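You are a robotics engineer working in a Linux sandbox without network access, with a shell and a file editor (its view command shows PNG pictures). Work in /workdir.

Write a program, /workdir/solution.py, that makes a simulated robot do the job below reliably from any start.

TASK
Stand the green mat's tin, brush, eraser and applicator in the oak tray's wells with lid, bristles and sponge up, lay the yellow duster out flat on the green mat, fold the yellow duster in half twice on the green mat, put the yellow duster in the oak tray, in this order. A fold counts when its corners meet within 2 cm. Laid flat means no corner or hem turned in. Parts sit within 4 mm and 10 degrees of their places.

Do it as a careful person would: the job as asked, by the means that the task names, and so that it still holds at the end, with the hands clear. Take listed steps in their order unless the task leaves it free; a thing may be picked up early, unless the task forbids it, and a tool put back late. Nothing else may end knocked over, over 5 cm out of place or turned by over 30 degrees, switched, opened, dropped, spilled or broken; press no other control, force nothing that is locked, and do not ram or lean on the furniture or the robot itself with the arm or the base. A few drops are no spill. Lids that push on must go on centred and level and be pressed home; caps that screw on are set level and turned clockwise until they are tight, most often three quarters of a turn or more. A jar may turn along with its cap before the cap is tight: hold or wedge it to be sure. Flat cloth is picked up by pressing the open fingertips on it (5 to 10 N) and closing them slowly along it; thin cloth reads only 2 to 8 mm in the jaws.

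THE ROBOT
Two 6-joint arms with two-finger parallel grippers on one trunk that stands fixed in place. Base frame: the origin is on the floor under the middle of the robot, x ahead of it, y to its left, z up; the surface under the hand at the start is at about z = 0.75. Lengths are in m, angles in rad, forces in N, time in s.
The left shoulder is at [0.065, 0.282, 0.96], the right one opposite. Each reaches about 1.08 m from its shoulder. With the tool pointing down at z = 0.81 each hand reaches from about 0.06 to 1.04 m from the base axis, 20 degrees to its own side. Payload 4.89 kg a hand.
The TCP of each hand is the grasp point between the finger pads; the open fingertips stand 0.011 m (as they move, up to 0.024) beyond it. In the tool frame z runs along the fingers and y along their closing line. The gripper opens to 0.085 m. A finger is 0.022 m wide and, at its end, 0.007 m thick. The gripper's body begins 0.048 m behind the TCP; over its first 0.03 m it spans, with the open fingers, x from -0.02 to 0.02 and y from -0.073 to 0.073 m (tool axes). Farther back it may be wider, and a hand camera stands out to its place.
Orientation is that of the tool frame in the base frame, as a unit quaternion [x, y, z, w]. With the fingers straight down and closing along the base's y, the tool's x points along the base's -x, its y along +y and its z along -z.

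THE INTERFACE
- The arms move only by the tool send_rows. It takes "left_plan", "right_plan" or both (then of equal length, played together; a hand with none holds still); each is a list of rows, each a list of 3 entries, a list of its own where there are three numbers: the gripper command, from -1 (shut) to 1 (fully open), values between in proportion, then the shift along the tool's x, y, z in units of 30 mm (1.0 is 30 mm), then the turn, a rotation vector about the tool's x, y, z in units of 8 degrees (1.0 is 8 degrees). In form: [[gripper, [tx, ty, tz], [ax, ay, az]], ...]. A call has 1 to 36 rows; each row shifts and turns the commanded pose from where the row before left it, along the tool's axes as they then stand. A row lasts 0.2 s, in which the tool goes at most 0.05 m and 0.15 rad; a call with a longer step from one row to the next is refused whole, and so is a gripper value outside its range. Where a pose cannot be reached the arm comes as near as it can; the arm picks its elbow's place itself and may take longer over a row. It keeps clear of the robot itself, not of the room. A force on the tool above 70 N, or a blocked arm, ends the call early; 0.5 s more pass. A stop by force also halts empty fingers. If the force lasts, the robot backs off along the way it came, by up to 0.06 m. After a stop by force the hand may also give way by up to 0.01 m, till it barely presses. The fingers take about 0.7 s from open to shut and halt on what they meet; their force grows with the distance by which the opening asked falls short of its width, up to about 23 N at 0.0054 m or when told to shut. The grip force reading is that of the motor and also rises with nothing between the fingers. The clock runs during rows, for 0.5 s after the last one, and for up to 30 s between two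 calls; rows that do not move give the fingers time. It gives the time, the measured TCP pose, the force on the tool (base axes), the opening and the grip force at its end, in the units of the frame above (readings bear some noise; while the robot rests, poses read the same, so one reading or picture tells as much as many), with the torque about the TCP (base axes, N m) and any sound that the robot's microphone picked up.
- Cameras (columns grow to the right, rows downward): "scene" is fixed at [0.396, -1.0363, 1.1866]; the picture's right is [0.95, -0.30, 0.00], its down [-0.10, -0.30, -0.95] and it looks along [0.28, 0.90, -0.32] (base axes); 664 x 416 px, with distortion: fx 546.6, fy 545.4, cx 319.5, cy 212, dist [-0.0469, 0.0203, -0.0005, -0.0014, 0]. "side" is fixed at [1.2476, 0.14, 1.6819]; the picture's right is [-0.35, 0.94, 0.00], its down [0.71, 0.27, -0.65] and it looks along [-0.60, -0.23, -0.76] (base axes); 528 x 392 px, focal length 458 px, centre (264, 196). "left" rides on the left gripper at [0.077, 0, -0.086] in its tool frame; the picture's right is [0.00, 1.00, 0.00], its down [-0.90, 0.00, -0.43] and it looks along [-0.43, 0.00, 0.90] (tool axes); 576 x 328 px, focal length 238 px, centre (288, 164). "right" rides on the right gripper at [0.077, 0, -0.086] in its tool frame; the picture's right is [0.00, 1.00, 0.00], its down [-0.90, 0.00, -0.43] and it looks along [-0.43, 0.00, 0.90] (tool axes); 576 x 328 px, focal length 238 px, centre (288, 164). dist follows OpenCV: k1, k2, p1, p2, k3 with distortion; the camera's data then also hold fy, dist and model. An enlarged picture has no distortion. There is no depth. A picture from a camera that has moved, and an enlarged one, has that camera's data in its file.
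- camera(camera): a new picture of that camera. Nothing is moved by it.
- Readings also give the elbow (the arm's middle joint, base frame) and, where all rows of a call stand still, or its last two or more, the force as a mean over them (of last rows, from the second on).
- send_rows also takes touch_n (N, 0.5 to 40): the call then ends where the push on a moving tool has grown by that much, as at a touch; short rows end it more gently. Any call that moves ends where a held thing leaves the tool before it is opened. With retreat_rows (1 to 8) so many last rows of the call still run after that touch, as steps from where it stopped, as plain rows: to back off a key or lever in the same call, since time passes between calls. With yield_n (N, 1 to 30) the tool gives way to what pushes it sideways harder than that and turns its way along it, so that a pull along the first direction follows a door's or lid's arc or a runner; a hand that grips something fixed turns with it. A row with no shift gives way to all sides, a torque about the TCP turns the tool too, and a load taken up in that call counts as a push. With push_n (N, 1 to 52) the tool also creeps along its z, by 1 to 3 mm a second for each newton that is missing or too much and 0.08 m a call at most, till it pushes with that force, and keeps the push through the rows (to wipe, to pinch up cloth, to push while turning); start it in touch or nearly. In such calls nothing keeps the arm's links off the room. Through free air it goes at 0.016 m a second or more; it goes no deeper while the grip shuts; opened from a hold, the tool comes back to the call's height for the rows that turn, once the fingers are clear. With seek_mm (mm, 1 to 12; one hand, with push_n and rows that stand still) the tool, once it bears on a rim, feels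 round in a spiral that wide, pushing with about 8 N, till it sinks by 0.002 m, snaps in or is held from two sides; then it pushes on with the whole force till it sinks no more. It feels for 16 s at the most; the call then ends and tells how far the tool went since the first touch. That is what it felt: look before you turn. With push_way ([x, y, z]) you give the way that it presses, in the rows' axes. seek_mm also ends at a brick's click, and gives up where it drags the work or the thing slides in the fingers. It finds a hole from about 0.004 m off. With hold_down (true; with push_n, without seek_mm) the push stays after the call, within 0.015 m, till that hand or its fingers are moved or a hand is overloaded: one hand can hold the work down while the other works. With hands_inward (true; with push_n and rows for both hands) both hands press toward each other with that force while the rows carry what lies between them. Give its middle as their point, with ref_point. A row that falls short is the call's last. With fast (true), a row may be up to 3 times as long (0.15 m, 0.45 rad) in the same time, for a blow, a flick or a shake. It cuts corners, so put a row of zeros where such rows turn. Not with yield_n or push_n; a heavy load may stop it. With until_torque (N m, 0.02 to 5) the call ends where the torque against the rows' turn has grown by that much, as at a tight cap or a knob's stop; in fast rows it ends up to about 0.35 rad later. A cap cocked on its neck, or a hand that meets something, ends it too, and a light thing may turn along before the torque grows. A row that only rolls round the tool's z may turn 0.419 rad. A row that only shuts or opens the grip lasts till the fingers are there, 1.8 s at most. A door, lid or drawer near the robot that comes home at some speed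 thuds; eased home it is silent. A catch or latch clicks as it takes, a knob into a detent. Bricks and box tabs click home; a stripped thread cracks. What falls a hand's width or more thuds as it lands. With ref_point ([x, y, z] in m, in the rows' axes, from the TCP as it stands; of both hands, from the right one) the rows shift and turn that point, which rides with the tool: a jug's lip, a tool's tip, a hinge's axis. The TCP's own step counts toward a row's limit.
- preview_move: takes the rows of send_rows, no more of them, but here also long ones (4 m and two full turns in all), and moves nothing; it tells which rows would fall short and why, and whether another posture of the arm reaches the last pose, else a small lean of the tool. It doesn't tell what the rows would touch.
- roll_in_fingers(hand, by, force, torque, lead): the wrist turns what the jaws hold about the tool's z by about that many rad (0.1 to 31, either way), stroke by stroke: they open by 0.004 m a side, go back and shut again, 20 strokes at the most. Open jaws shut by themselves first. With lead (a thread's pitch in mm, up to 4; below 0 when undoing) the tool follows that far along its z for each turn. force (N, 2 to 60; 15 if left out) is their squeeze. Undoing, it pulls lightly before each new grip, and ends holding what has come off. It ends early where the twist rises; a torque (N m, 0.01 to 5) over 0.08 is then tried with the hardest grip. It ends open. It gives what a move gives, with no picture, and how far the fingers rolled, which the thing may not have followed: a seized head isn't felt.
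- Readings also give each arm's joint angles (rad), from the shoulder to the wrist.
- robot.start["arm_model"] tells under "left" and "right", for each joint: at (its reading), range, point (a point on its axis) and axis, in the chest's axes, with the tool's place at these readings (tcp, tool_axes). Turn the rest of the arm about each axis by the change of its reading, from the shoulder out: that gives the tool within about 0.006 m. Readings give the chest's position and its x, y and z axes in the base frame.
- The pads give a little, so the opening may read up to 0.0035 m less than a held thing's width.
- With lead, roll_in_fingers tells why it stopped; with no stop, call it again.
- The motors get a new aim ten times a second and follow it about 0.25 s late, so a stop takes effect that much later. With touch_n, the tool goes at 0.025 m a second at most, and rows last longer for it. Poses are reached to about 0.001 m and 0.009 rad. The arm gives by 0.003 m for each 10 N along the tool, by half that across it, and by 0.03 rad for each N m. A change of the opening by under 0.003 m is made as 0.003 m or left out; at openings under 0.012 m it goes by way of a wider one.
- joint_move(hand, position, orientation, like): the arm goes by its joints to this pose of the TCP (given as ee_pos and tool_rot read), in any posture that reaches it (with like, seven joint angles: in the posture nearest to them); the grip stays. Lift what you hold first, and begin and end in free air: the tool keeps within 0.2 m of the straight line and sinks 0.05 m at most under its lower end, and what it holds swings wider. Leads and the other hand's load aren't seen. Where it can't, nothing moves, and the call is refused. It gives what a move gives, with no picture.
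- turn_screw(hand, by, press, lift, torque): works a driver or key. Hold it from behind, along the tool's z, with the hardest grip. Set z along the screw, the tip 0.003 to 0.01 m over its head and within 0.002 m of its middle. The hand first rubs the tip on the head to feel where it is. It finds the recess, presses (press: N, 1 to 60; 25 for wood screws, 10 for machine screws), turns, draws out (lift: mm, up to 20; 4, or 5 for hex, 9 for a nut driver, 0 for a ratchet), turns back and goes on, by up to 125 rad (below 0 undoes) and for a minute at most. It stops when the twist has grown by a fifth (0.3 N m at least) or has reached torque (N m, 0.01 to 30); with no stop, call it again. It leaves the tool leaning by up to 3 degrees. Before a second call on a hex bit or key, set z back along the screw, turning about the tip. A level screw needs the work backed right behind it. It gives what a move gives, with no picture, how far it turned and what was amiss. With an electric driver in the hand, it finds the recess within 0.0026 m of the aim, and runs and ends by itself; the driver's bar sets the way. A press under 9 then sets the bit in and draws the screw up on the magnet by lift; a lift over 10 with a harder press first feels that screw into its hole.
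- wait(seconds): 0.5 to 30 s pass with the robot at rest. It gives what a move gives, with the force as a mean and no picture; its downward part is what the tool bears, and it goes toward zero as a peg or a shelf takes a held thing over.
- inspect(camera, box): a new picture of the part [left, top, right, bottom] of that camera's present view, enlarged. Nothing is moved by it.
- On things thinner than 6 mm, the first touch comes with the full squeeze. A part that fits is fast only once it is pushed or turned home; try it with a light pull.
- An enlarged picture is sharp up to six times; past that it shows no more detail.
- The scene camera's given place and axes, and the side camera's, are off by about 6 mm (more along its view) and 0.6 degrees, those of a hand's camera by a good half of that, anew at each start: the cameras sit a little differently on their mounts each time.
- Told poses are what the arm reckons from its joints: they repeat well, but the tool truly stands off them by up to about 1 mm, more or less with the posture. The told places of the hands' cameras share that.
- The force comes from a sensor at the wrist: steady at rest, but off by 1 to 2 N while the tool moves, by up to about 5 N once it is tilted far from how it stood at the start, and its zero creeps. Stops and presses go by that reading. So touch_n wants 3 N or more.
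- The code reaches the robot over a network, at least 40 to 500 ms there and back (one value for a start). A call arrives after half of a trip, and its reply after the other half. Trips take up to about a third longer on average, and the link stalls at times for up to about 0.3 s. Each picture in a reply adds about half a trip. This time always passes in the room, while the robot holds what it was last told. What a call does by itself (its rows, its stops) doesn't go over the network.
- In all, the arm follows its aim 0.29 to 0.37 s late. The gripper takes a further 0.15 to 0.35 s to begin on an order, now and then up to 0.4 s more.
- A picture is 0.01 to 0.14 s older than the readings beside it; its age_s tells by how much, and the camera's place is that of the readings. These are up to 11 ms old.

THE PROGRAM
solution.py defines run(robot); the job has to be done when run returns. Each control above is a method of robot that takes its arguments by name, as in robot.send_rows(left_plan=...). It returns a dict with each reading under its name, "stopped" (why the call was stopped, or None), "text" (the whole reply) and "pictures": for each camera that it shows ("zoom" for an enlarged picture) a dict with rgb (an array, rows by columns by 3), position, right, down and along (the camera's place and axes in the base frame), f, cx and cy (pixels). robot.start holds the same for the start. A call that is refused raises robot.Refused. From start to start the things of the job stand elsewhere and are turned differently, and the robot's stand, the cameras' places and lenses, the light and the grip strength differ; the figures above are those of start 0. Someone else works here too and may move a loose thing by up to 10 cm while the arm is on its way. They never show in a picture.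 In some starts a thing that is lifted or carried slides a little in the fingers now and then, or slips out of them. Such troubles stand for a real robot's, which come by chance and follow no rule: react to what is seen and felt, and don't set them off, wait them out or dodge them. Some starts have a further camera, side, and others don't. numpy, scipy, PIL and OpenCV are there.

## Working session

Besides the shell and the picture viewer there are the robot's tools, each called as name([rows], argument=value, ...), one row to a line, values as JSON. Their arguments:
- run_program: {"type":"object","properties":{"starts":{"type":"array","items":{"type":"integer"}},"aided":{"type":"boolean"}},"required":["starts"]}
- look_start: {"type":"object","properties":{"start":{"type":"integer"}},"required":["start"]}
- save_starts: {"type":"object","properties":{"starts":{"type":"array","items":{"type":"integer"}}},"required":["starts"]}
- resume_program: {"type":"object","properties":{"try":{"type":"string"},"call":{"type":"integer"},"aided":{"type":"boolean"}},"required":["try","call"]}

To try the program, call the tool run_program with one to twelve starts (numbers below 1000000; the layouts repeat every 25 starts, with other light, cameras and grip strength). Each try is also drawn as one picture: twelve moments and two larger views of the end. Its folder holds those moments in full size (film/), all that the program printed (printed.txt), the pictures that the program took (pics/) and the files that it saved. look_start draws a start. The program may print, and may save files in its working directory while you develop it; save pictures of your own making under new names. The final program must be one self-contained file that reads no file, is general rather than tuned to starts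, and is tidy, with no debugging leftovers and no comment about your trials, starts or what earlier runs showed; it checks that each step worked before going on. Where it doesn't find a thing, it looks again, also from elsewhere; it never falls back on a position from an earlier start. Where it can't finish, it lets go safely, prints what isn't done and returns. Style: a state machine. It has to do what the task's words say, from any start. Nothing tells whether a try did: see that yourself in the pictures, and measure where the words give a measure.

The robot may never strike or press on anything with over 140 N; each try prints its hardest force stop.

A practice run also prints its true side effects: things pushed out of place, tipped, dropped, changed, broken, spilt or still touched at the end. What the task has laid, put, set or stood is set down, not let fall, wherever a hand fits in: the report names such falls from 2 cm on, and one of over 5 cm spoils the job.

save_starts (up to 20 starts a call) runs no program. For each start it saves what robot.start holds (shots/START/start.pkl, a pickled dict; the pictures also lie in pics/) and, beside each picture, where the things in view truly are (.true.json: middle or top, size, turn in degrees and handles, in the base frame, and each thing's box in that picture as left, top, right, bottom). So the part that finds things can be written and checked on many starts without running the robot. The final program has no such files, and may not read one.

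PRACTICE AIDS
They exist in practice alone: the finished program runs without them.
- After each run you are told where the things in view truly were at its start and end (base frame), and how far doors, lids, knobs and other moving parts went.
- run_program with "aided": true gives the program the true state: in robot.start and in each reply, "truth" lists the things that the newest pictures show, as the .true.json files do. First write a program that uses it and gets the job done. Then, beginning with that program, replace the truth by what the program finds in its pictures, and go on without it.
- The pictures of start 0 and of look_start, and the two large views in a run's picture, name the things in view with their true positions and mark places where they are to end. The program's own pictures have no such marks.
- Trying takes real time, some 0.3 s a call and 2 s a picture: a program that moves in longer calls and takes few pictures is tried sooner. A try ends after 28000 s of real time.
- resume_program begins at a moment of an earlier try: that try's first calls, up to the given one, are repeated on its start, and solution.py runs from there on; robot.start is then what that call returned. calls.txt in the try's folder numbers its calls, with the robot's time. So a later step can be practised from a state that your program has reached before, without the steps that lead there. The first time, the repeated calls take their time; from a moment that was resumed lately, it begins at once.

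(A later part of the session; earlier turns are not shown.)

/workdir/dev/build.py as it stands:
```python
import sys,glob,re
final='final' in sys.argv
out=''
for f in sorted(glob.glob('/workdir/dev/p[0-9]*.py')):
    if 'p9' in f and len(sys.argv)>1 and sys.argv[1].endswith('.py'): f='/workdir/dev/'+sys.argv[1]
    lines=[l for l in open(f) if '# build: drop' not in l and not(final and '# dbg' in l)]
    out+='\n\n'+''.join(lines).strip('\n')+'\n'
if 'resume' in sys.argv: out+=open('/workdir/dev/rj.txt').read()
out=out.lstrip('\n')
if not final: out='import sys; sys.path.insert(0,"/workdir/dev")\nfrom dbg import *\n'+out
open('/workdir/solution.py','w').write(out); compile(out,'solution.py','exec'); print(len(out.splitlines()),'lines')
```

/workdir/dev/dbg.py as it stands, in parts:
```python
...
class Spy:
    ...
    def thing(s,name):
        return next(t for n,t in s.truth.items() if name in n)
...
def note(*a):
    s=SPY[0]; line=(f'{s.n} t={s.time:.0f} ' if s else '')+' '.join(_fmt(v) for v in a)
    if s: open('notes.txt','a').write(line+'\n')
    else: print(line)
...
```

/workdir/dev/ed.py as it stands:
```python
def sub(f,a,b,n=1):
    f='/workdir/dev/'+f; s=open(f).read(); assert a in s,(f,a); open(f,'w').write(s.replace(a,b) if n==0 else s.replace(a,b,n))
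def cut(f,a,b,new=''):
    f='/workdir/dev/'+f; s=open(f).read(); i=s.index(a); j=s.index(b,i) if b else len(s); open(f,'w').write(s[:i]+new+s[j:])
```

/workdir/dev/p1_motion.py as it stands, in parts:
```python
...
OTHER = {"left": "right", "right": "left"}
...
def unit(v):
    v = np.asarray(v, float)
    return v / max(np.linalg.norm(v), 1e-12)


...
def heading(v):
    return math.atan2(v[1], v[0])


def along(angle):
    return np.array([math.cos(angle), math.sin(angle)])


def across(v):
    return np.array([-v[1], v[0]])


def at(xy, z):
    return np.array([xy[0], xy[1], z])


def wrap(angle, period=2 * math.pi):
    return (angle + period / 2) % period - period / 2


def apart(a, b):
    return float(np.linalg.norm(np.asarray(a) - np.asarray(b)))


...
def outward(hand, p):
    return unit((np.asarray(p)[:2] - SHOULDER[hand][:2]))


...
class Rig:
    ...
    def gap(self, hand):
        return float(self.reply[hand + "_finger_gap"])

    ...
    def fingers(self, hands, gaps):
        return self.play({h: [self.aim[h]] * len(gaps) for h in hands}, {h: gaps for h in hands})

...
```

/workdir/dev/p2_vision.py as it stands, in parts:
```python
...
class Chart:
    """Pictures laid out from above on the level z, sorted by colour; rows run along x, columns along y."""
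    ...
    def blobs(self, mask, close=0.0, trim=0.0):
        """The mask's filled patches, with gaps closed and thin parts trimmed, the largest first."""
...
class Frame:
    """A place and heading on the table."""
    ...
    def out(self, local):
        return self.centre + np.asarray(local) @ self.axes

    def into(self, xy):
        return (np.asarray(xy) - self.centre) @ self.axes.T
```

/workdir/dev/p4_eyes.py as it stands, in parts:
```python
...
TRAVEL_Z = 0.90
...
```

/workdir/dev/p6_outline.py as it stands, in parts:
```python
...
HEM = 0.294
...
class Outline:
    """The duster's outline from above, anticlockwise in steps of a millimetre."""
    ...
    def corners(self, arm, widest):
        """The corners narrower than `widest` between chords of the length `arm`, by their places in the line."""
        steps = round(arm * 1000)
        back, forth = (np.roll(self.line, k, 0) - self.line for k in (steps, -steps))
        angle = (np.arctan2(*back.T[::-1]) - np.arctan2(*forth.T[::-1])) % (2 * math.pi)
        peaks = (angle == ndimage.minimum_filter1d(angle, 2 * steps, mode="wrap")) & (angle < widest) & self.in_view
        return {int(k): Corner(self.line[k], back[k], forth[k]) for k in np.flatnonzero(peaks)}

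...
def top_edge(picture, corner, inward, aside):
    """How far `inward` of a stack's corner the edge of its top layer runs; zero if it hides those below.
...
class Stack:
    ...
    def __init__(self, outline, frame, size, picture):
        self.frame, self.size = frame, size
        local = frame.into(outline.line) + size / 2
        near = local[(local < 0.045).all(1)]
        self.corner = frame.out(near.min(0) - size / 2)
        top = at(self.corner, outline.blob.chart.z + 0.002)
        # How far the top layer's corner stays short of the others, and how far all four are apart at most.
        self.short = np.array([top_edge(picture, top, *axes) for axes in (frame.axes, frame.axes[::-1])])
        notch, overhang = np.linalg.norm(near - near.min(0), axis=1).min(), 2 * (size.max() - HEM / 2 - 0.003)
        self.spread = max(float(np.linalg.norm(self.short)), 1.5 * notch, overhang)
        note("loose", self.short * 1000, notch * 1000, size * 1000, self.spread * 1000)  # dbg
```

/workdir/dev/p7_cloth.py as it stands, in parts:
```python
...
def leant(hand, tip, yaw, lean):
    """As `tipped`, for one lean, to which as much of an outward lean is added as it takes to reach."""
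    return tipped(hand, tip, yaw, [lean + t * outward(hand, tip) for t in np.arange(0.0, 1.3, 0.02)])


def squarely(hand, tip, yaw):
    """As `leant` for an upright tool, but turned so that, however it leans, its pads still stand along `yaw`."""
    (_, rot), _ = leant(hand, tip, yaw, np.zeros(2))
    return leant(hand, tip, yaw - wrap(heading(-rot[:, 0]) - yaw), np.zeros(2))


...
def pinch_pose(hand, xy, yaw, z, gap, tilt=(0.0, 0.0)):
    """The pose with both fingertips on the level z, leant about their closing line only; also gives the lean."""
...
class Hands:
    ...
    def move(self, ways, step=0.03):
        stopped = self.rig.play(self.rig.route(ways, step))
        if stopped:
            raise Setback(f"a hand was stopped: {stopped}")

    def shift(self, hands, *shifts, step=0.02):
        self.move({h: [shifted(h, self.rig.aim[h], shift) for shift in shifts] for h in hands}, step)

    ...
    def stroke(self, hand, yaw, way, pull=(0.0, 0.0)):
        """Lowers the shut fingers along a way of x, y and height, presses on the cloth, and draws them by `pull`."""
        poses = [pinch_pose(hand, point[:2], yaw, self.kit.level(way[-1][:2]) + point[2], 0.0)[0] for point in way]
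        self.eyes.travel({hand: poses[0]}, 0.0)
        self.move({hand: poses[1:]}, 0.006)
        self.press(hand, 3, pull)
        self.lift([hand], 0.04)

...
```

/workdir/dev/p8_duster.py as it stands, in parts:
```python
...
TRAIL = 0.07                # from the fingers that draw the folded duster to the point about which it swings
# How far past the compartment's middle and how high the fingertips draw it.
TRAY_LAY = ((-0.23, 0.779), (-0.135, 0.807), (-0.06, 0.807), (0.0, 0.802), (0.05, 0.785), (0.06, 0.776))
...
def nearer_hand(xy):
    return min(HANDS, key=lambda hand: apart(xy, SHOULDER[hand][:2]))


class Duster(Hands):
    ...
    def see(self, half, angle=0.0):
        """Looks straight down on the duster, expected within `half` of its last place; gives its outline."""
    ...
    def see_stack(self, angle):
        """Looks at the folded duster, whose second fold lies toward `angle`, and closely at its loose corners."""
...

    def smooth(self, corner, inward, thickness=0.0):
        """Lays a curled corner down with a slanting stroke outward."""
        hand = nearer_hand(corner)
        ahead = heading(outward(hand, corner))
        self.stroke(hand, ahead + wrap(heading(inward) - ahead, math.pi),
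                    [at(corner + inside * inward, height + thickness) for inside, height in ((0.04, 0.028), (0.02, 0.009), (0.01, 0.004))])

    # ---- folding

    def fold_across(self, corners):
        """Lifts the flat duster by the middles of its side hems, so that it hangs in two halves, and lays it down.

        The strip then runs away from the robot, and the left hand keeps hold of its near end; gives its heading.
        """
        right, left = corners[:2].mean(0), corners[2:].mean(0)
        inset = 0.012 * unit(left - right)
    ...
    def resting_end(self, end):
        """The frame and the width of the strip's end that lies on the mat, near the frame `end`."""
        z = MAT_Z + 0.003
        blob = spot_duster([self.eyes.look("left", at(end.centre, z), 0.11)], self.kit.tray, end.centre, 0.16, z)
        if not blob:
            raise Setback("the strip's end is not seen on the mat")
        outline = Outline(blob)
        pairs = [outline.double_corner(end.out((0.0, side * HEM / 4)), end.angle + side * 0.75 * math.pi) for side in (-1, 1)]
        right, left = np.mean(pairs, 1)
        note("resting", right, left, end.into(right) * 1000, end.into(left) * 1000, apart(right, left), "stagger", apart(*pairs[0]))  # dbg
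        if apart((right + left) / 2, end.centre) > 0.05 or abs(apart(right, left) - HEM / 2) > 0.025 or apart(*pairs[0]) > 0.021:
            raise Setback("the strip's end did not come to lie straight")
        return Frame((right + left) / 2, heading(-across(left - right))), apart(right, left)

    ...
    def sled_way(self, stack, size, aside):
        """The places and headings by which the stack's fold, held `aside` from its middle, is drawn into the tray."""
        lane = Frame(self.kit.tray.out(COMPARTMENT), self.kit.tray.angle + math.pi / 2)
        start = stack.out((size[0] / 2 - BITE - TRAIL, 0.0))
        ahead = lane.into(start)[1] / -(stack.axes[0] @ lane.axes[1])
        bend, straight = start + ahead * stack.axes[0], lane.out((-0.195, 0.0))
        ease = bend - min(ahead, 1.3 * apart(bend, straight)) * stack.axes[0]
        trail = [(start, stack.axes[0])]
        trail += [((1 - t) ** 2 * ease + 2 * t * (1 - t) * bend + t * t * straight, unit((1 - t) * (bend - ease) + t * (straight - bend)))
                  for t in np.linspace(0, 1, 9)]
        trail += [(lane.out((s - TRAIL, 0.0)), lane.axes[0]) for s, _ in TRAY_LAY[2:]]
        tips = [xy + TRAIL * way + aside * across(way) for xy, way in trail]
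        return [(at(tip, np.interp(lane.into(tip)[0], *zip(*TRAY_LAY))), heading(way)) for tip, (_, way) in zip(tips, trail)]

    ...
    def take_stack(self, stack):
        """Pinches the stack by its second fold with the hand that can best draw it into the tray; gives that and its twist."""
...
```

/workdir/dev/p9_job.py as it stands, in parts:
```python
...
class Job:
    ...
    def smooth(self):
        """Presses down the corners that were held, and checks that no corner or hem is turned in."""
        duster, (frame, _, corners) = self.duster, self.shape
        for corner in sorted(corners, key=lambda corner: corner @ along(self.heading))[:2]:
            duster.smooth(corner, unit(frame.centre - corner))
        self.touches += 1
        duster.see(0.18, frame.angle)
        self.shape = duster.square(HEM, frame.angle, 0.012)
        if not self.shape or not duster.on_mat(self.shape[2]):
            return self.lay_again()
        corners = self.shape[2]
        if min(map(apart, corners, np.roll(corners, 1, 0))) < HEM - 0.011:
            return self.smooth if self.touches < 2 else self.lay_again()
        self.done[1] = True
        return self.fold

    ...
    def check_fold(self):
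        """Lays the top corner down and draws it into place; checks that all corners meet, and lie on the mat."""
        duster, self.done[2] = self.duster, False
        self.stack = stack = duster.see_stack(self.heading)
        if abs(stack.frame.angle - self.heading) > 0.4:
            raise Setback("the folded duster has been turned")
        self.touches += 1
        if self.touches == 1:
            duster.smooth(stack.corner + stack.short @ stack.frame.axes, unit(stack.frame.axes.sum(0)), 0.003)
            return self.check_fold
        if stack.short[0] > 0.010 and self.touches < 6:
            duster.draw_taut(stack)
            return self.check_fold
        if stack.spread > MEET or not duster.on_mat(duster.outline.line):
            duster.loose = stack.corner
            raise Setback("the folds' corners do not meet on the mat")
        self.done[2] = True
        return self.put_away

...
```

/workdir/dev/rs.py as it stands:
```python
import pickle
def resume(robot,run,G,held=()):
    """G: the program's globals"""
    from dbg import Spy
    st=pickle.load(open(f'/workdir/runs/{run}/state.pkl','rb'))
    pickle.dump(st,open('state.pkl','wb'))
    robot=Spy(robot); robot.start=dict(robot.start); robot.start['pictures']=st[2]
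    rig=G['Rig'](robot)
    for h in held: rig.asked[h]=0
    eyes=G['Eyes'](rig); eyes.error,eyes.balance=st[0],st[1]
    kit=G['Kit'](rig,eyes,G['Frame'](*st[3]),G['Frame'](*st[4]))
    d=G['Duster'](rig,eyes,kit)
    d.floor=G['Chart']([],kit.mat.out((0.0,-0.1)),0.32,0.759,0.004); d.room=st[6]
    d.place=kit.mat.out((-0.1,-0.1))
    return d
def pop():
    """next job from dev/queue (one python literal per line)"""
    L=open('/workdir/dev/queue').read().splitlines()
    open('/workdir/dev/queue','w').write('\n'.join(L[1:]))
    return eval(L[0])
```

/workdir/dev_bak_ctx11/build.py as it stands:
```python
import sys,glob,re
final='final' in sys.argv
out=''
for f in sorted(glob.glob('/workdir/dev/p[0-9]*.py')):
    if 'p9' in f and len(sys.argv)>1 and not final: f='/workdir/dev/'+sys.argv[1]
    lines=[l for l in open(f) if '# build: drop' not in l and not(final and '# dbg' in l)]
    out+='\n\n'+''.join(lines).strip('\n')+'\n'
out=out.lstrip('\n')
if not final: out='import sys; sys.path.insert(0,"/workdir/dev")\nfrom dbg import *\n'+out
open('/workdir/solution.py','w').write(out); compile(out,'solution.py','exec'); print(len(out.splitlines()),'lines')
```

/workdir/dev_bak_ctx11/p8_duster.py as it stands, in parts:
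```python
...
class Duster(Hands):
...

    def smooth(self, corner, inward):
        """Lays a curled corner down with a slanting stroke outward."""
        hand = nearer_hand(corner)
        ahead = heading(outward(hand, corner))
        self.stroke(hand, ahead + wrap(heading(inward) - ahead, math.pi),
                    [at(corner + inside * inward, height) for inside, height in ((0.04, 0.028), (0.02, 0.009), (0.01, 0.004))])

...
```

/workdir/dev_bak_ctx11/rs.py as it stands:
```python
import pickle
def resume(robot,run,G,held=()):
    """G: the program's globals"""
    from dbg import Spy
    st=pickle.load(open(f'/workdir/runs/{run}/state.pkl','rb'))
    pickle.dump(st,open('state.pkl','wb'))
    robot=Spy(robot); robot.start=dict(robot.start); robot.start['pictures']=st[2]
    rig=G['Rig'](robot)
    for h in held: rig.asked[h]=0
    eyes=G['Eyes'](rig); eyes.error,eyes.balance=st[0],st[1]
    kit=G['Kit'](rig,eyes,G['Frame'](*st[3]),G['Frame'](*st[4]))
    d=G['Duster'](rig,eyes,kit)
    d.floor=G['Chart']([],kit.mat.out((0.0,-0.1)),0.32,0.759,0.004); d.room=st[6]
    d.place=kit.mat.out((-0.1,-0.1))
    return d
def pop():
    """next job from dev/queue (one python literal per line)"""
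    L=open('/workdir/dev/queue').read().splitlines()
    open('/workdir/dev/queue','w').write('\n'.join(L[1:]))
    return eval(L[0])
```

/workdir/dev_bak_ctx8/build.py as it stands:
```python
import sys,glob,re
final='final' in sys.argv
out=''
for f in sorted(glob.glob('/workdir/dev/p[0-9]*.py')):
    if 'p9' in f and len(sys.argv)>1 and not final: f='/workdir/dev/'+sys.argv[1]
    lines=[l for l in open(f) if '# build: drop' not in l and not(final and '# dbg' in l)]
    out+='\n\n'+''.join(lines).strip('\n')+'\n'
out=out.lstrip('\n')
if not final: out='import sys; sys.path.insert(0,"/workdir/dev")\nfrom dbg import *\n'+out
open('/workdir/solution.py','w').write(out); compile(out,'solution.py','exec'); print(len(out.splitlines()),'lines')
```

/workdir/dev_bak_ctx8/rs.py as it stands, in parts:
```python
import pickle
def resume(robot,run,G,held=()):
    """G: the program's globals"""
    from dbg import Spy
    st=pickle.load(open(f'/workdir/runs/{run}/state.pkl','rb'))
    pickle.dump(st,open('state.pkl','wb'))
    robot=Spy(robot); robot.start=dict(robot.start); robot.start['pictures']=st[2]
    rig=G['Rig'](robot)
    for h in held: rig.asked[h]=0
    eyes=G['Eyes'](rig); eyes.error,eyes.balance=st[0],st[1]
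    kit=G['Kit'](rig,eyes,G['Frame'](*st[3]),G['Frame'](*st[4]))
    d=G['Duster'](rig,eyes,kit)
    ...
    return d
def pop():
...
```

```bash
cd /workdir/dev; cat ed.py; cat > /tmp/ed1.py <<'EOF'
from ed import *
cut('p6_outline.py','        # How far the top layer','        note("loose"','''        chart = Chart([picture], frame.out(0.02 - size / 2), 0.06, top[2], 0.0004)
        tips = [corner.point for corner in Outline(chart.blobs(chart.yellow)[0]).corners(0.003, 2.35).values()
                if (frame.into(corner.point) + size / 2).max() < 0.045]
        notch, overhang = np.linalg.norm(near - near.min(0), axis=1).min(), 2 * (size.max() - HEM / 2 - 0.003)
        # How far the top layer's corner stays short of the others, and how far all four are apart at most.
        self.short = np.array([top_edge(picture, top, *axes) for axes in (frame.axes, frame.axes[::-1])])
        self.spread = max(np.linalg.norm(self.short), 1.5 * notch, overhang, *(apart(a, b) for a in tips for b in tips))
''')
sub('p8_duster.py','apart(*pairs[0]) > 0.021','apart(*pairs[0]) > 0.017')
sub('p8_duster.py','def smooth(self, corner, inward, thickness=0.0):','def smooth(self, corner, inward):')
sub('p8_duster.py','height + thickness)','height)')
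cut('p9_job.py','        self.touches += 1\n        if self.touches == 1:','            duster.draw_taut','''        if stack.short[0] > 0.010 and self.touches < 4:
            self.touches += 1
''')
sub('p9_job.py','"""Lays the top corner down and draws it into place; checks that all corners meet, and lie on the mat."""','"""Draws the top corner into place; checks that all corners meet, and lie on the mat."""')
cut('p9_job.py','        """Presses down the corners that were held','        self.touches += 1\n        duster.see(0.18','''        """Presses down the corners that were held or look short, and checks that no corner or hem is turned in."""
        duster, (frame, size, corners) = self.duster, self.shape
        for rank, corner in enumerate(sorted(corners, key=lambda corner: corner @ along(self.heading))):
            if rank < 2 or (size / 2 - np.abs(frame.into(corner))).max() > 0.008:
                duster.smooth(corner, unit(frame.centre - corner))
''')
EOF
PYTHONPATH=.:$PYTHONPATH python3 /tmp/ed1.py; sed -n '/def smooth/,/def fold/p;/def check_fold/,/def put_away/p' p9_job.py; tail -20 p6_outline.py; grep -n "COMPARTMENT" p3_shapes.py
```

```text
def sub(f,a,b,n=1):
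    f='/workdir/dev/'+f; s=open(f).read(); assert a in s,(f,a); open(f,'w').write(s.replace(a,b) if n==0 else s.replace(a,b,n))
def cut(f,a,b,new=''):
    f='/workdir/dev/'+f; s=open(f).read(); i=s.index(a); j=s.index(b,i) if b else len(s); open(f,'w').write(s[:i]+new+s[j:])
    def smooth(self):
        """Presses down the corners that were held or look short, and checks that no corner or hem is turned in."""
        duster, (frame, size, corners) = self.duster, self.shape
        for rank, corner in enumerate(sorted(corners, key=lambda corner: corner @ along(self.heading))):
            if rank < 2 or (size / 2 - np.abs(frame.into(corner))).max() > 0.008:
                duster.smooth(corner, unit(frame.centre - corner))
        self.touches += 1
        duster.see(0.18, frame.angle)
        self.shape = duster.square(HEM, frame.angle, 0.012)
        if not self.shape or not duster.on_mat(self.shape[2]):
            return self.lay_again()
        corners = self.shape[2]
        if min(map(apart, corners, np.roll(corners, 1, 0))) < HEM - 0.011:
            return self.smooth if self.touches < 2 else self.lay_again()
        self.done[1] = True
        return self.fold

    def fold(self):
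    def check_fold(self):
        """Draws the top corner into place; checks that all corners meet, and lie on the mat."""
        duster, self.done[2] = self.duster, False
        self.stack = stack = duster.see_stack(self.heading)
        if abs(stack.frame.angle - self.heading) > 0.4:
            raise Setback("the folded duster has been turned")
        if stack.short[0] > 0.010 and self.touches < 4:
            self.touches += 1
            duster.draw_taut(stack)
            return self.check_fold
        if stack.spread > MEET or not duster.on_mat(duster.outline.line):
            duster.loose = stack.corner
            raise Setback("the folds' corners do not meet on the mat")
        self.done[2] = True
        return self.put_away

    def put_away(self):
    return max(0.0, depths[edges[-1]] - 0.025 * slopes[np.argmax(steps, 0)[edges[-1]]])


class Stack:
    """The duster folded twice, its loose corners at the near right of its frame, and a close picture of these."""

    def __init__(self, outline, frame, size, picture):
        self.frame, self.size = frame, size
        local = frame.into(outline.line) + size / 2
        near = local[(local < 0.045).all(1)]
        self.corner = frame.out(near.min(0) - size / 2)
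        top = at(self.corner, outline.blob.chart.z + 0.002)
        chart = Chart([picture], frame.out(0.02 - size / 2), 0.06, top[2], 0.0004)
        tips = [corner.point for corner in Outline(chart.blobs(chart.yellow)[0]).corners(0.003, 2.35).values()
                if (frame.into(corner.point) + size / 2).max() < 0.045]
        notch, overhang = np.linalg.norm(near - near.min(0), axis=1).min(), 2 * (size.max() - HEM / 2 - 0.003)
        # How far the top layer's corner stays short of the others, and how far all four are apart at most.
        self.short = np.array([top_edge(picture, top, *axes) for axes in (frame.axes, frame.axes[::-1])])
        self.spread = max(np.linalg.norm(self.short), 1.5 * notch, overhang, *(apart(a, b) for a in tips for b in tips))
        note("loose", self.short * 1000, notch * 1000, size * 1000, self.spread * 1000)  # dbg
9:COMPARTMENT, COMPARTMENT_SIZE = np.array([0.046, 0.0]), np.array([0.19, 0.184])
```

```bash
cd /workdir/dev; cat > /tmp/ed2.py <<'EOF'
from ed import *
cut('p8_duster.py','        """Lays a curled corner down with','    # ---- folding','''        """Lays a curled corner down with a slanting stroke outward, if a hand reaches it."""
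        way = [at(corner + inside * inward, height) for inside, height in ((0.04, 0.028), (0.02, 0.009), (0.01, 0.004))]
        for hand in (nearer_hand(corner), OTHER[nearer_hand(corner)]):
            ahead = heading(outward(hand, corner))
            yaw = ahead + wrap(heading(inward) - ahead, math.pi)
            if pinch_pose(hand, corner, yaw, TRAVEL_Z, 0.0)[1] < 0.8:
                return self.stroke(hand, yaw, way)

''')
EOF
PYTHONPATH=.:$PYTHONPATH python3 /tmp/ed2.py; cat > e22.py <<'EOF'
from rs import resume,pop
def lay(d,tag):
    d.rig.robot.camera(camera='scene'); C=np.array(d.rig.robot.thing('duster')['own_corners'])[[2,1,0,3]]
    rot=d.rig.pose('left')[1]; a=heading(-rot[:,0])+math.pi/2
    L=Frame(C[3,:2],a).into(C[:,:2])*1000
    note(tag,'gap',d.rig.gap('left'),'T,L3,L2',np.round(L[0]),np.round(L[1]),np.round(L[2]),'z',np.round(C[:,2]*1000-759),'tips',np.round(d.tips('left')*1000),'head %.0f lean %.2f'%(math.degrees(a),math.acos(-rot[2,2])),'tail-way',np.round(Frame(d.tips('left')[:2],a).into(C[3,:2])*1000))
def run(robot):
    global TRAIL,pinch_pose
    v=pop(); note(v)
    d=resume(robot,'086_start102',globals()); d.place=np.array([.739,-.136])
    TRAIL=v.get('trail',TRAIL)
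    st=d.see_stack(0.02)
    hand,twist=d.take_stack(st); lay(d,'pinched')
    way=d.sled_way(st.frame,st.size,st.frame.into(d.tips(hand)[:2])[1])
    poses=[]
    for tip,angle in way:
        pose,_=squarely(hand,tip,angle+twist)
        tip=at(tip,max(tip[2],min(0.807,tip[2]+v.get('rise',0)*math.sqrt(1-pose[1][2,2]**2)))) if d.kit.tray.into(tip[:2])[1]<-0.1 else tip
        poses.append((leant(hand,tip,angle+twist,np.zeros(2)) if v.get('plain') else squarely(hand,tip,angle+twist))[0])
    for a,b in((0,3),(3,5),(5,7),(7,10),(10,12),(12,99)):
        d.move({hand:poses[a:b]},0.012); lay(d,'seg%d'%b)
    d.rig.fingers([hand],[0.02]); d.shift([hand],*[at(0.005*d.kit.tray.axes[1],r) for r in(0.03,0.08)]); lay(d,'released')
EOF
echo "{}" > queue; python3 build.py e22.py; grep -n -E "^ *(35[89]|360)\b" ../runs/086_start102/calls.txt | cut -c1-150
```

```text
1745 lines
358:358 715.8 s inspect
359:359 716.3 s camera
360:360 717.5 s send_rows
```

resume_program(try="086_start102", call=359, aided=true)

```text
start 102: the program ran to its end; ended at 771 s after 34 calls; force stops 0; side effects: none; picture: runs/087_start102/film.png
truly, at the start (base frame, m): red dubbin tin middle [0.689, 0.256, 0.773], turned -132.0 degrees; goat-hair buffing brush middle [0.689, 0.166, 0.779], turned 159.0 degrees; sponge-tipped applicator middle [0.692, 0.008, 0.794], turned -90.0 degrees; suede eraser middle [0.631, 0.068, 0.781], turned -128.0 degrees; yellow duster middle [0.746, 0.414, 0.765], its own corners [[0.633, 0.411, 0.751], [0.663, 0.341, 0.76], [0.825, 0.438, 0.751], [0.782, 0.528, 0.753]], 31% lying open; green mat top [0.85, -0.21, 0.759], turned 180.0 degrees; oak tray top [0.958, 0.125, 0.765], turned 180.0 degrees; steel applicator holder middle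 [0.692, 0.008, 0.766], turned -90.0 degrees
truly, at the end (base frame, m): red dubbin tin middle [0.814, 0.189, 0.779], turned -114.0 degrees; goat-hair buffing brush middle [0.792, 0.087, 0.785], turned 90.0 degrees; sponge-tipped applicator middle [0.836, 0.052, 0.796], turned -47.0 degrees; suede eraser middle [0.836, 0.11, 0.787], turned -90.0 degrees; yellow duster middle [0.955, 0.124, 0.768], its own corners [[1.018, 0.051, 0.766], [1.02, 0.05, 0.77], [1.023, 0.052, 0.772], [1.016, 0.051, 0.766]], 25% lying open; green mat top [0.85, -0.21, 0.759], turned 180.0 degrees; oak tray top [0.958, 0.125, 0.765], turned 180.0 degrees; oak valet tray middle [0.912, 0.125, 0.774], turned -90.0 degrees; black polish lid middle [0.96, 0.31, 0.764], turned -80.0 degrees; black polish tin middle [0.96, 0.31, 0.758], turned -80.0 degrees; brown polish lid middle [1.05, 0.37, 0.764], turned -60.0 degrees; brown polish tin middle [1.05, 0.37, 0.758], turned -60.0 degrees; canvas white lid middle [0.95, 0.41, 0.764], turned -105.0 degrees; canvas white tin middle [0.95, 0.41, 0.758], turned -105.0 degrees; neutral wax lid middle [1.06, 0.46, 0.764], turned -90.0 degrees; neutral wax tin middle [1.06, 0.46, 0.758], turned -90.0 degrees
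truly, parts that move: brown carton back bottom flap turns from 90 (shut) to 0 (open) degrees: 0 at the start, 0 to 0 on the way, 0 at the end; brown carton right bottom flap turns from 90 (shut) to 0 (open) degrees: -0 at the start, -0 to -0 on the way, -0 at the end; brown carton front bottom flap turns from 90 (shut) to 0 (open) degrees: 0 at the start, 0 to 0 on the way, 0 at the end; brown carton left bottom flap turns from 90 (shut) to 0 (open) degrees: 0 at the start, 0 to 0 on the way, 0 at the end
{}
```

```bash
cd /workdir/dev; cat ../runs/087*/notes.txt | grep -v -E "TRUTH|steps" | cut -c1-220
```

```text
3 t=720 box [0.7387 -0.1366] 1.219 [152.6 153.2] corners [[-0.5585 -3.711] [-3.425 -0.201] [-3.972 -1.371] [-1.761 -0.2953]] fill 1
7 t=723 loose [9.575 0] 4.418 [152.6 153.2] 9.575
17 t=748 fold pinched left 0.0028 [0.7757 -0.1457 0.77]
17 t=748 sled left -1.571 0.6892 [0.03682 -0.009911]
19 t=748 pinched gap 0.0028 T,L3,L2 [1 -8] [-5 -5] [-3 -4] z [6 4 1 0] tips [776.0 -146.0 770.0] head 1 lean 0.27 tail-way [-112.0 -58]
21 t=753 seg3 gap 0.0028 T,L3,L2 [5 -6] [-0 -3] [-0 -2] z [6 5 1 0] tips [965.0 -136.0 776.0] head 7 lean 0.74 tail-way [-115.0 -79]
23 t=755 seg5 gap 0.0028 T,L3,L2 [6 -5] [-0 -3] [1 -3] z [7 5 1 1] tips [991.0 -106.0 775.0] head 27 lean 0.82 tail-way [-111.0 -85]
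25 t=757 seg7 gap 0.0024 T,L3,L2 [6 -6] [-0 -3] [0 -2] z [6 4 1 1] tips [995.0 -61 787.0] head 53 lean 0.65 tail-way [-117.0 -75]
27 t=760 seg10 gap 0.0024 T,L3,L2 [4 -7] [-1 -3] [-0 -2] z [5 4 1 1] tips [967.0 -0 807.0] head 90 lean 0.40 tail-way [-118.0 -56]
29 t=763 seg12 gap 0.0024 T,L3,L2 [2 -7] [1 -4] [1 -3] z [38 37 34 34] tips [967.0 124.0 802.0] head 90 lean 0.20 tail-way [-96 -54]
31 t=766 seg99 gap 0.0024 T,L3,L2 [2 -7] [-1 -4] [0 -2] z [12 11 7 7] tips [968.0 184.0 776.0] head 90 lean 0.13 tail-way [-133.0 -49]
34 t=770 released gap 0.0196 T,L3,L2 [1 -7] [-1 -4] [0 -2] z [13 11 7 7] tips [968.0 189.0 856.0] head 90 lean 0.14 tail-way [-138.0 -49]
```

```bash
cd /workdir/dev; cat > /tmp/ed3.py <<'EOF'
from ed import *
sub('p8_duster.py','lane.out((-0.195, 0.0))','lane.out((STRAIGHT, 0.0))')
sub('p8_duster.py','# How far past the compartment','STRAIGHT = -0.15            # how far past the compartment\'s middle that point has come out of its bend\n# How far past the compartment')
sub('e22.py',"global TRAIL,pinch_pose","global TRAIL,STRAIGHT")
sub('e22.py',"TRAIL=v.get('trail',TRAIL)","TRAIL=v.get('trail',TRAIL); STRAIGHT=v.get('st',STRAIGHT)")
sub('e22.py',"'tail-way',","'corner',np.round(C[3,:2]*1000),'tail-way',")
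EOF
PYTHONPATH=.:$PYTHONPATH python3 /tmp/ed3.py; sed -n '/def sled_way/,/def towing/p' p8_duster.py | head -16; echo "{'st':-.145,'trail':.08}" > queue; python3 build.py e22.py
```

```text
    def sled_way(self, stack, size, aside):
        """The places and headings by which the stack's fold, held `aside` from its middle, is drawn into the tray."""
        lane = Frame(self.kit.tray.out(COMPARTMENT), self.kit.tray.angle + math.pi / 2)
        start = stack.out((size[0] / 2 - BITE - TRAIL, 0.0))
        ahead = lane.into(start)[1] / -(stack.axes[0] @ lane.axes[1])
        bend, straight = start + ahead * stack.axes[0], lane.out((STRAIGHT, 0.0))
        ease = bend - min(ahead, 1.3 * apart(bend, straight)) * stack.axes[0]
        trail = [(start, stack.axes[0])]
        trail += [((1 - t) ** 2 * ease + 2 * t * (1 - t) * bend + t * t * straight, unit((1 - t) * (bend - ease) + t * (straight - bend)))
                  for t in np.linspace(0, 1, 9)]
        trail += [(lane.out((s - TRAIL, 0.0)), lane.axes[0]) for s, _ in TRAY_LAY[2:]]
        tips = [xy + TRAIL * way + aside * across(way) for xy, way in trail]
        return [(at(tip, np.interp(lane.into(tip)[0], *zip(*TRAY_LAY))), heading(way)) for tip, (_, way) in zip(tips, trail)]

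    def towing(self, stack, hand, twist, aside):
1746 lines
```

resume_program(try="086_start102", call=359, aided=true)

```text
start 102: the program ran to its end; ended at 770 s after 34 calls; force stops 0; side effects: none; picture: runs/088_start102/film.png
truly, at the start (base frame, m): red dubbin tin middle [0.689, 0.256, 0.773], turned -132.0 degrees; goat-hair buffing brush middle [0.689, 0.166, 0.779], turned 159.0 degrees; sponge-tipped applicator middle [0.692, 0.008, 0.794], turned -90.0 degrees; suede eraser middle [0.631, 0.068, 0.781], turned -128.0 degrees; yellow duster middle [0.746, 0.414, 0.765], its own corners [[0.633, 0.411, 0.751], [0.663, 0.341, 0.76], [0.825, 0.438, 0.751], [0.782, 0.528, 0.753]], 31% lying open; green mat top [0.85, -0.21, 0.759], turned 180.0 degrees; oak tray top [0.958, 0.125, 0.765], turned 180.0 degrees; steel applicator holder middle [0.692, 0.008, 0.766], turned -90.0 degrees
truly, at the end (base frame, m): red dubbin tin middle [0.814, 0.189, 0.779], turned -114.0 degrees; goat-hair buffing brush middle [0.792, 0.087, 0.785], turned 90.0 degrees; sponge-tipped applicator middle [0.836, 0.052, 0.796], turned -47.0 degrees; suede eraser middle [0.836, 0.11, 0.787], turned -90.0 degrees; yellow duster middle [0.958, 0.128, 0.768], its own corners [[1.023, 0.054, 0.766], [1.025, 0.055, 0.769], [1.036, 0.069, 0.771], [1.021, 0.054, 0.766]], 27% lying open; green mat top [0.85, -0.21, 0.759], turned 180.0 degrees; oak tray top [0.958, 0.125, 0.765], turned 180.0 degrees; oak valet tray middle [0.912, 0.125, 0.774], turned -90.0 degrees; black polish lid middle [0.96, 0.31, 0.764], turned -80.0 degrees; black polish tin middle [0.96, 0.31, 0.758], turned -80.0 degrees; brown polish lid middle [1.05, 0.37, 0.764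], turned -60.0 degrees; brown polish tin middle [1.05, 0.37, 0.758], turned -60.0 degrees; canvas white lid middle [0.95, 0.41, 0.764], turned -105.0 degrees; canvas white tin middle [0.95, 0.41, 0.758], turned -105.0 degrees; neutral wax lid middle [1.06, 0.46, 0.764], turned -90.0 degrees; neutral wax tin middle [1.06, 0.46, 0.758], turned -90.0 degrees
truly, parts that move: brown carton right bottom flap turns from 90 (shut) to 0 (open) degrees: -0 at the start, -0 to -0 on the way, -0 at the end; brown carton back bottom flap turns from 90 (shut) to 0 (open) degrees: 0 at the start, 0 to 0 on the way, 0 at the end
{'st': -0.145, 'trail': 0.08}
```

```bash
cd /workdir/dev; cat ../runs/088*/notes.txt | grep -v -E "TRUTH|steps" | cut -c1-220; ./py - <<'EOF'
import glob,cv2,numpy as np
fs=sorted(glob.glob('/workdir/runs/088_start102/pics/*scene.png'))[-8:]
ims=[cv2.resize(cv2.imread(f)[170:310,180:440],None,fx=1.85,fy=1.85,interpolation=cv2.INTER_CUBIC) for f in fs]
cv2.imwrite('/tmp/m.png',np.vstack([np.hstack(ims[:4]),np.hstack(ims[4:])]))
EOF
```

```text
3 t=720 box [0.7387 -0.1366] 1.298 [152.7 153.2] corners [[-0.468 -3.846] [-2.274 -1.977] [-4.165 -1.148] [-1.737 -0.2915]] fill 1
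7 t=723 loose [8.95 0] 4.468 [152.7 153.2] 8.95
17 t=748 fold pinched left 0.0028 [0.7764 -0.146 0.77]
17 t=748 sled left -1.571 0.5815 [0.03744 -0.01022]
19 t=748 pinched gap 0.0028 T,L3,L2 [1 -8] [-5 -4] [-4 -3] z [6 5 1 0] tips [776.0 -146.0 770.0] head 1 lean 0.27 corner [665.0 -206.0] tail-way [-113.0 -58]
21 t=752 seg3 gap 0.0028 T,L3,L2 [14 -12] [0 -4] [-0 -3] z [5 4 1 1] tips [926.0 -134.0 774.0] head 7 lean 0.52 corner [817.0 -218.0] tail-way [-119.0 -69]
23 t=755 seg5 gap 0.0028 T,L3,L2 [17 -12] [1 -5] [-0 -3] z [4 4 1 1] tips [976.0 -94 777.0] head 26 lean 0.66 corner [910.0 -215.0] tail-way [-114.0 -79]
25 t=757 seg7 gap 0.0024 T,L3,L2 [18 -10] [2 -4] [-0 -3] z [5 4 1 1] tips [994.0 -32 801.0] head 52 lean 0.58 corner [992.0 -165.0] tail-way [-107.0 -80]
27 t=760 seg10 gap 0.0024 T,L3,L2 [16 -16] [0 -5] [-1 -3] z [3 3 1 1] tips [968.0 59 808.0] head 90 lean 0.30 corner [1025.0 -59] tail-way [-118.0 -58]
29 t=763 seg12 gap 0.0024 T,L3,L2 [4 -15] [2 -5] [1 -3] z [20 33 33 32] tips [967.0 124.0 803.0] head 90 lean 0.20 corner [1025.0 28] tail-way [-96 -58]
31 t=766 seg99 gap 0.0028 T,L3,L2 [14 -16] [1 -5] [0 -3] z [12 10 7 7] tips [967.0 184.0 777.0] head 90 lean 0.12 corner [1021.0 55] tail-way [-129.0 -54]
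34 t=769 released gap 0.0196 T,L3,L2 [15 -15] [1 -4] [0 -2] z [12 10 7 7] tips [967.0 189.0 856.0] head 90 lean 0.14 corner [1021.0 54] tail-way [-135.0 -54]
```

View /tmp/m.png

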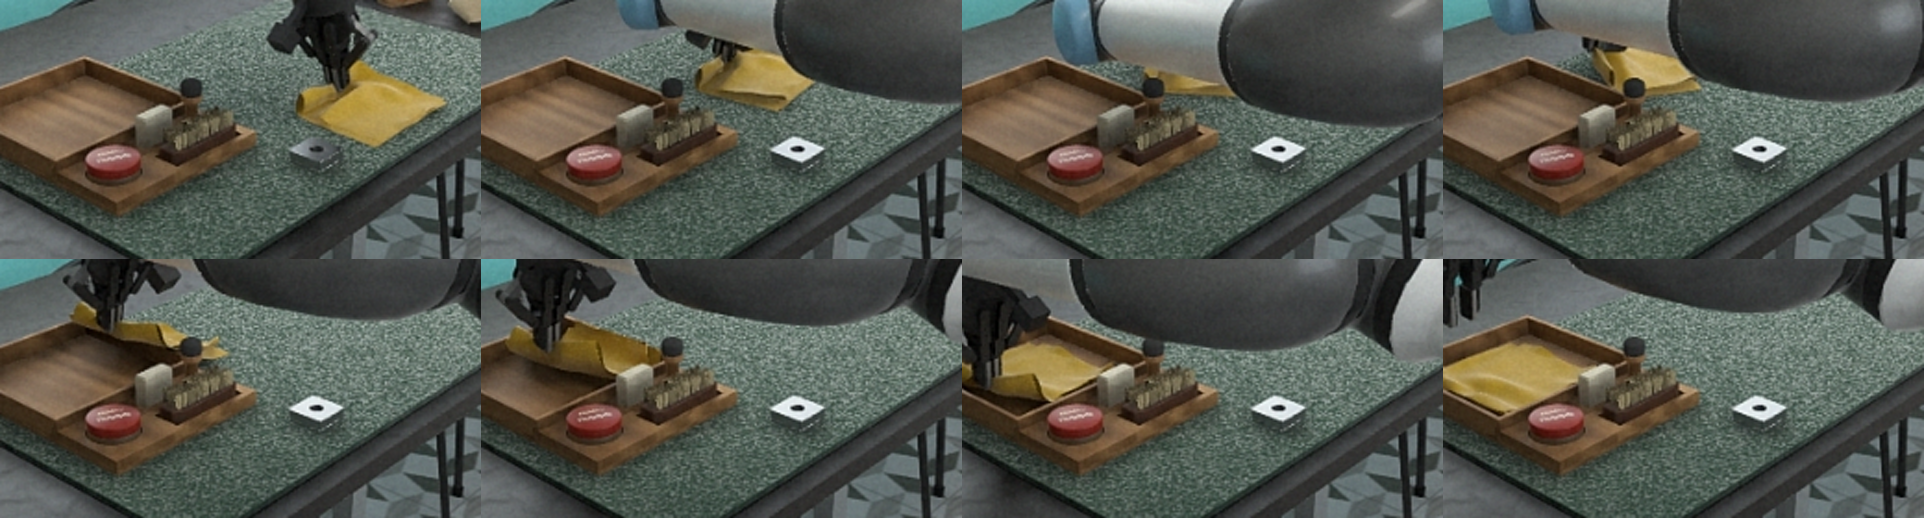

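```bash
cd /workdir/dev; cat > e23.py <<'EOF'
from rs import resume,pop
def lay(d,tag):
    d.rig.robot.camera(camera='scene'); C=np.array(d.rig.robot.thing('duster')['own_corners'])[[2,1,0,3]]
    rot=d.rig.pose('left')[1]; a=HEAD[0]
    L=Frame(C[3,:2],a).into(C[:,:2])*1000
    note(tag,'gap',d.rig.gap('left'),'T,L3,L2',np.round(L[0]),np.round(L[1]),np.round(L[2]),'z',np.round(C[:,2]*1000-759),'tips',np.round(d.tips('left')*1000),'head %.0f yaw %.0f lean %.2f'%(math.degrees(a),math.degrees(heading(-rot[:,0]))+90,math.acos(-rot[2,2])),'corner',np.round(C[3,:2]*1000),'tail-way',np.round(Frame(d.tips('left')[:2],a).into(C[3,:2])*1000))
HEAD=[0]
def run(robot):
    global TRAIL,STRAIGHT
    v=pop(); note(v)
    d=resume(robot,'086_start102',globals(),['left'])
    TRAIL=v.get('trail',TRAIL); STRAIGHT=v.get('st',STRAIGHT)
    frame,size=Frame((.7387,-.1366),math.radians(1.298)),np.array([.1527,.1532]); hand,twist='left',-math.pi/2
    way=d.sled_way(frame,size,-.01022)
    poses=[]; side0=d.rig.pose(hand)[1][:2,2]@across(frame.axes[0])
    for tip,angle in way:
        pose,_=squarely(hand,tip,angle+twist)
        side=math.asin(pose[1][:2,2]@across(along(angle)))-math.asin(side0)
        tip=at(tip,max(tip[2],min(0.807,tip[2]+v.get('rise',0)*math.sqrt(1-pose[1][2,2]**2)))) if d.kit.tray.into(tip[:2])[1]<-0.1 else tip
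        poses.append(squarely(hand,tip,angle+twist+v.get('k',0)*side)[0])
    for a,b in((0,2),(2,3),(3,5),(5,7),(7,10),(10,99)):
        d.move({hand:poses[a:b]},0.012); HEAD[0]=way[min(b,len(way))-1][1]; lay(d,'seg%d'%b)
EOF
echo "{'st':-.145,'trail':.08,'k':.8}
{'st':-.145,'trail':.08,'k':0,'rise':.035}" > queue; python3 build.py e23.py
```

```text
1746 lines
```

resume_program(try="088_start102", call=378, aided=true)

```text
start 102: the program ran to its end; ended at 766 s after 12 calls; force stops 0; side effects: polishing cloth is still touched; picture: runs/089_start102/film.png
truly, at the start (base frame, m): red dubbin tin middle [0.689, 0.256, 0.773], turned -132.0 degrees; goat-hair buffing brush middle [0.689, 0.166, 0.779], turned 159.0 degrees; sponge-tipped applicator middle [0.692, 0.008, 0.794], turned -90.0 degrees; suede eraser middle [0.631, 0.068, 0.781], turned -128.0 degrees; yellow duster middle [0.746, 0.414, 0.765], its own corners [[0.633, 0.411, 0.751], [0.663, 0.341, 0.76], [0.825, 0.438, 0.751], [0.782, 0.528, 0.753]], 31% lying open; green mat top [0.85, -0.21, 0.759], turned 180.0 degrees; oak tray top [0.958, 0.125, 0.765], turned 180.0 degrees; steel applicator holder middle [0.692, 0.008, 0.766], turned -90.0 degrees
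truly, at the end (base frame, m): red dubbin tin middle [0.814, 0.189, 0.779], turned -114.0 degrees; goat-hair buffing brush middle [0.792, 0.087, 0.785], turned 90.0 degrees; sponge-tipped applicator middle [0.836, 0.052, 0.796], turned -47.0 degrees; suede eraser middle [0.836, 0.11, 0.787], turned -90.0 degrees; yellow duster middle [0.961, 0.127, 0.771], its own corners [[1.03, 0.06, 0.766], [1.032, 0.06, 0.77], [1.046, 0.078, 0.771], [1.027, 0.06, 0.766]], 24% lying open; green mat top [0.85, -0.21, 0.759], turned 180.0 degrees; oak tray top [0.958, 0.125, 0.765], turned 180.0 degrees; oak valet tray middle [0.912, 0.125, 0.774], turned -90.0 degrees; black polish lid middle [0.96, 0.31, 0.764], turned -80.0 degrees; black polish tin middle [0.96, 0.31, 0.758], turned -80.0 degrees; brown polish lid middle [1.05, 0.37, 0.764], turned -60.0 degrees; brown polish tin middle [1.05, 0.37, 0.758], turned -60.0 degrees; canvas white lid middle [0.95, 0.41, 0.764], turned -105.0 degrees; canvas white tin middle [0.95, 0.41, 0.758], turned -105.0 degrees; neutral wax lid middle [1.06, 0.46, 0.764], turned -90.0 degrees; neutral wax tin middle [1.06, 0.46, 0.758], turned -90.0 degrees
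truly, parts that move: brown carton right bottom flap turns from 90 (shut) to 0 (open) degrees: -0 at the start, -0 to -0 on the way, -0 at the end; brown carton back bottom flap turns from 90 (shut) to 0 (open) degrees: 0 at the start, 0 to 0 on the way, 0 at the end
{'st': -0.145, 'trail': 0.08, 'k': 0.8}
```

```bash
cd /workdir/dev; grep -E "^ *(37[5-9]|380)\b" ../runs/088_start102/calls.txt | cut -c1-80; cat ../runs/089*/notes.txt | grep -v -E "TRUTH|steps" | cut -c1-220
```

```text
375 745.5 s send_rows
376 747.6 s send_rows
377 747.9 s camera
378 748.3 s camera
379 752.4 s send_rows
380 752.7 s camera
2 t=752 seg2 gap 0.0028 T,L3,L2 [19 -16] [-0 -5] [-0 -3] z [5 4 1 1] tips [892.0 -143.0 779.0] head 1 yaw 3 lean 0.41 corner [776.0 -211.0] tail-way [-117.0 -66]
4 t=754 seg3 gap 0.0028 T,L3,L2 [18 -17] [0 -4] [-0 -3] z [5 4 1 1] tips [927.0 -131.0 779.0] head 8 yaw 5 lean 0.52 corner [817.0 -210.0] tail-way [-119.0 -64]
6 t=756 seg5 gap 0.0028 T,L3,L2 [17 -18] [-1 -5] [-1 -3] z [5 4 1 1] tips [976.0 -91 784.0] head 26 yaw 14 lean 0.66 corner [895.0 -197.0] tail-way [-120.0 -60]
8 t=759 seg7 gap 0.0028 T,L3,L2 [16 -18] [-1 -4] [-0 -3] z [4 4 1 1] tips [992.0 -30 801.0] head 52 yaw 40 lean 0.58 corner [966.0 -159.0] tail-way [-118.0 -58]
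10 t=762 seg10 gap 0.0024 T,L3,L2 [17 -20] [0 -5] [0 -3] z [4 3 1 1] tips [966.0 60 807.0] head 90 yaw 90 lean 0.30 corner [1019.0 -60] tail-way [-120.0 -53]
12 t=766 seg99 gap 0.0028 T,L3,L2 [18 -19] [0 -5] [0 -3] z [12 11 7 7] tips [966.0 185.0 777.0] head 90 yaw 97 lean 0.12 corner [1027.0 60] tail-way [-125.0 -62]
```

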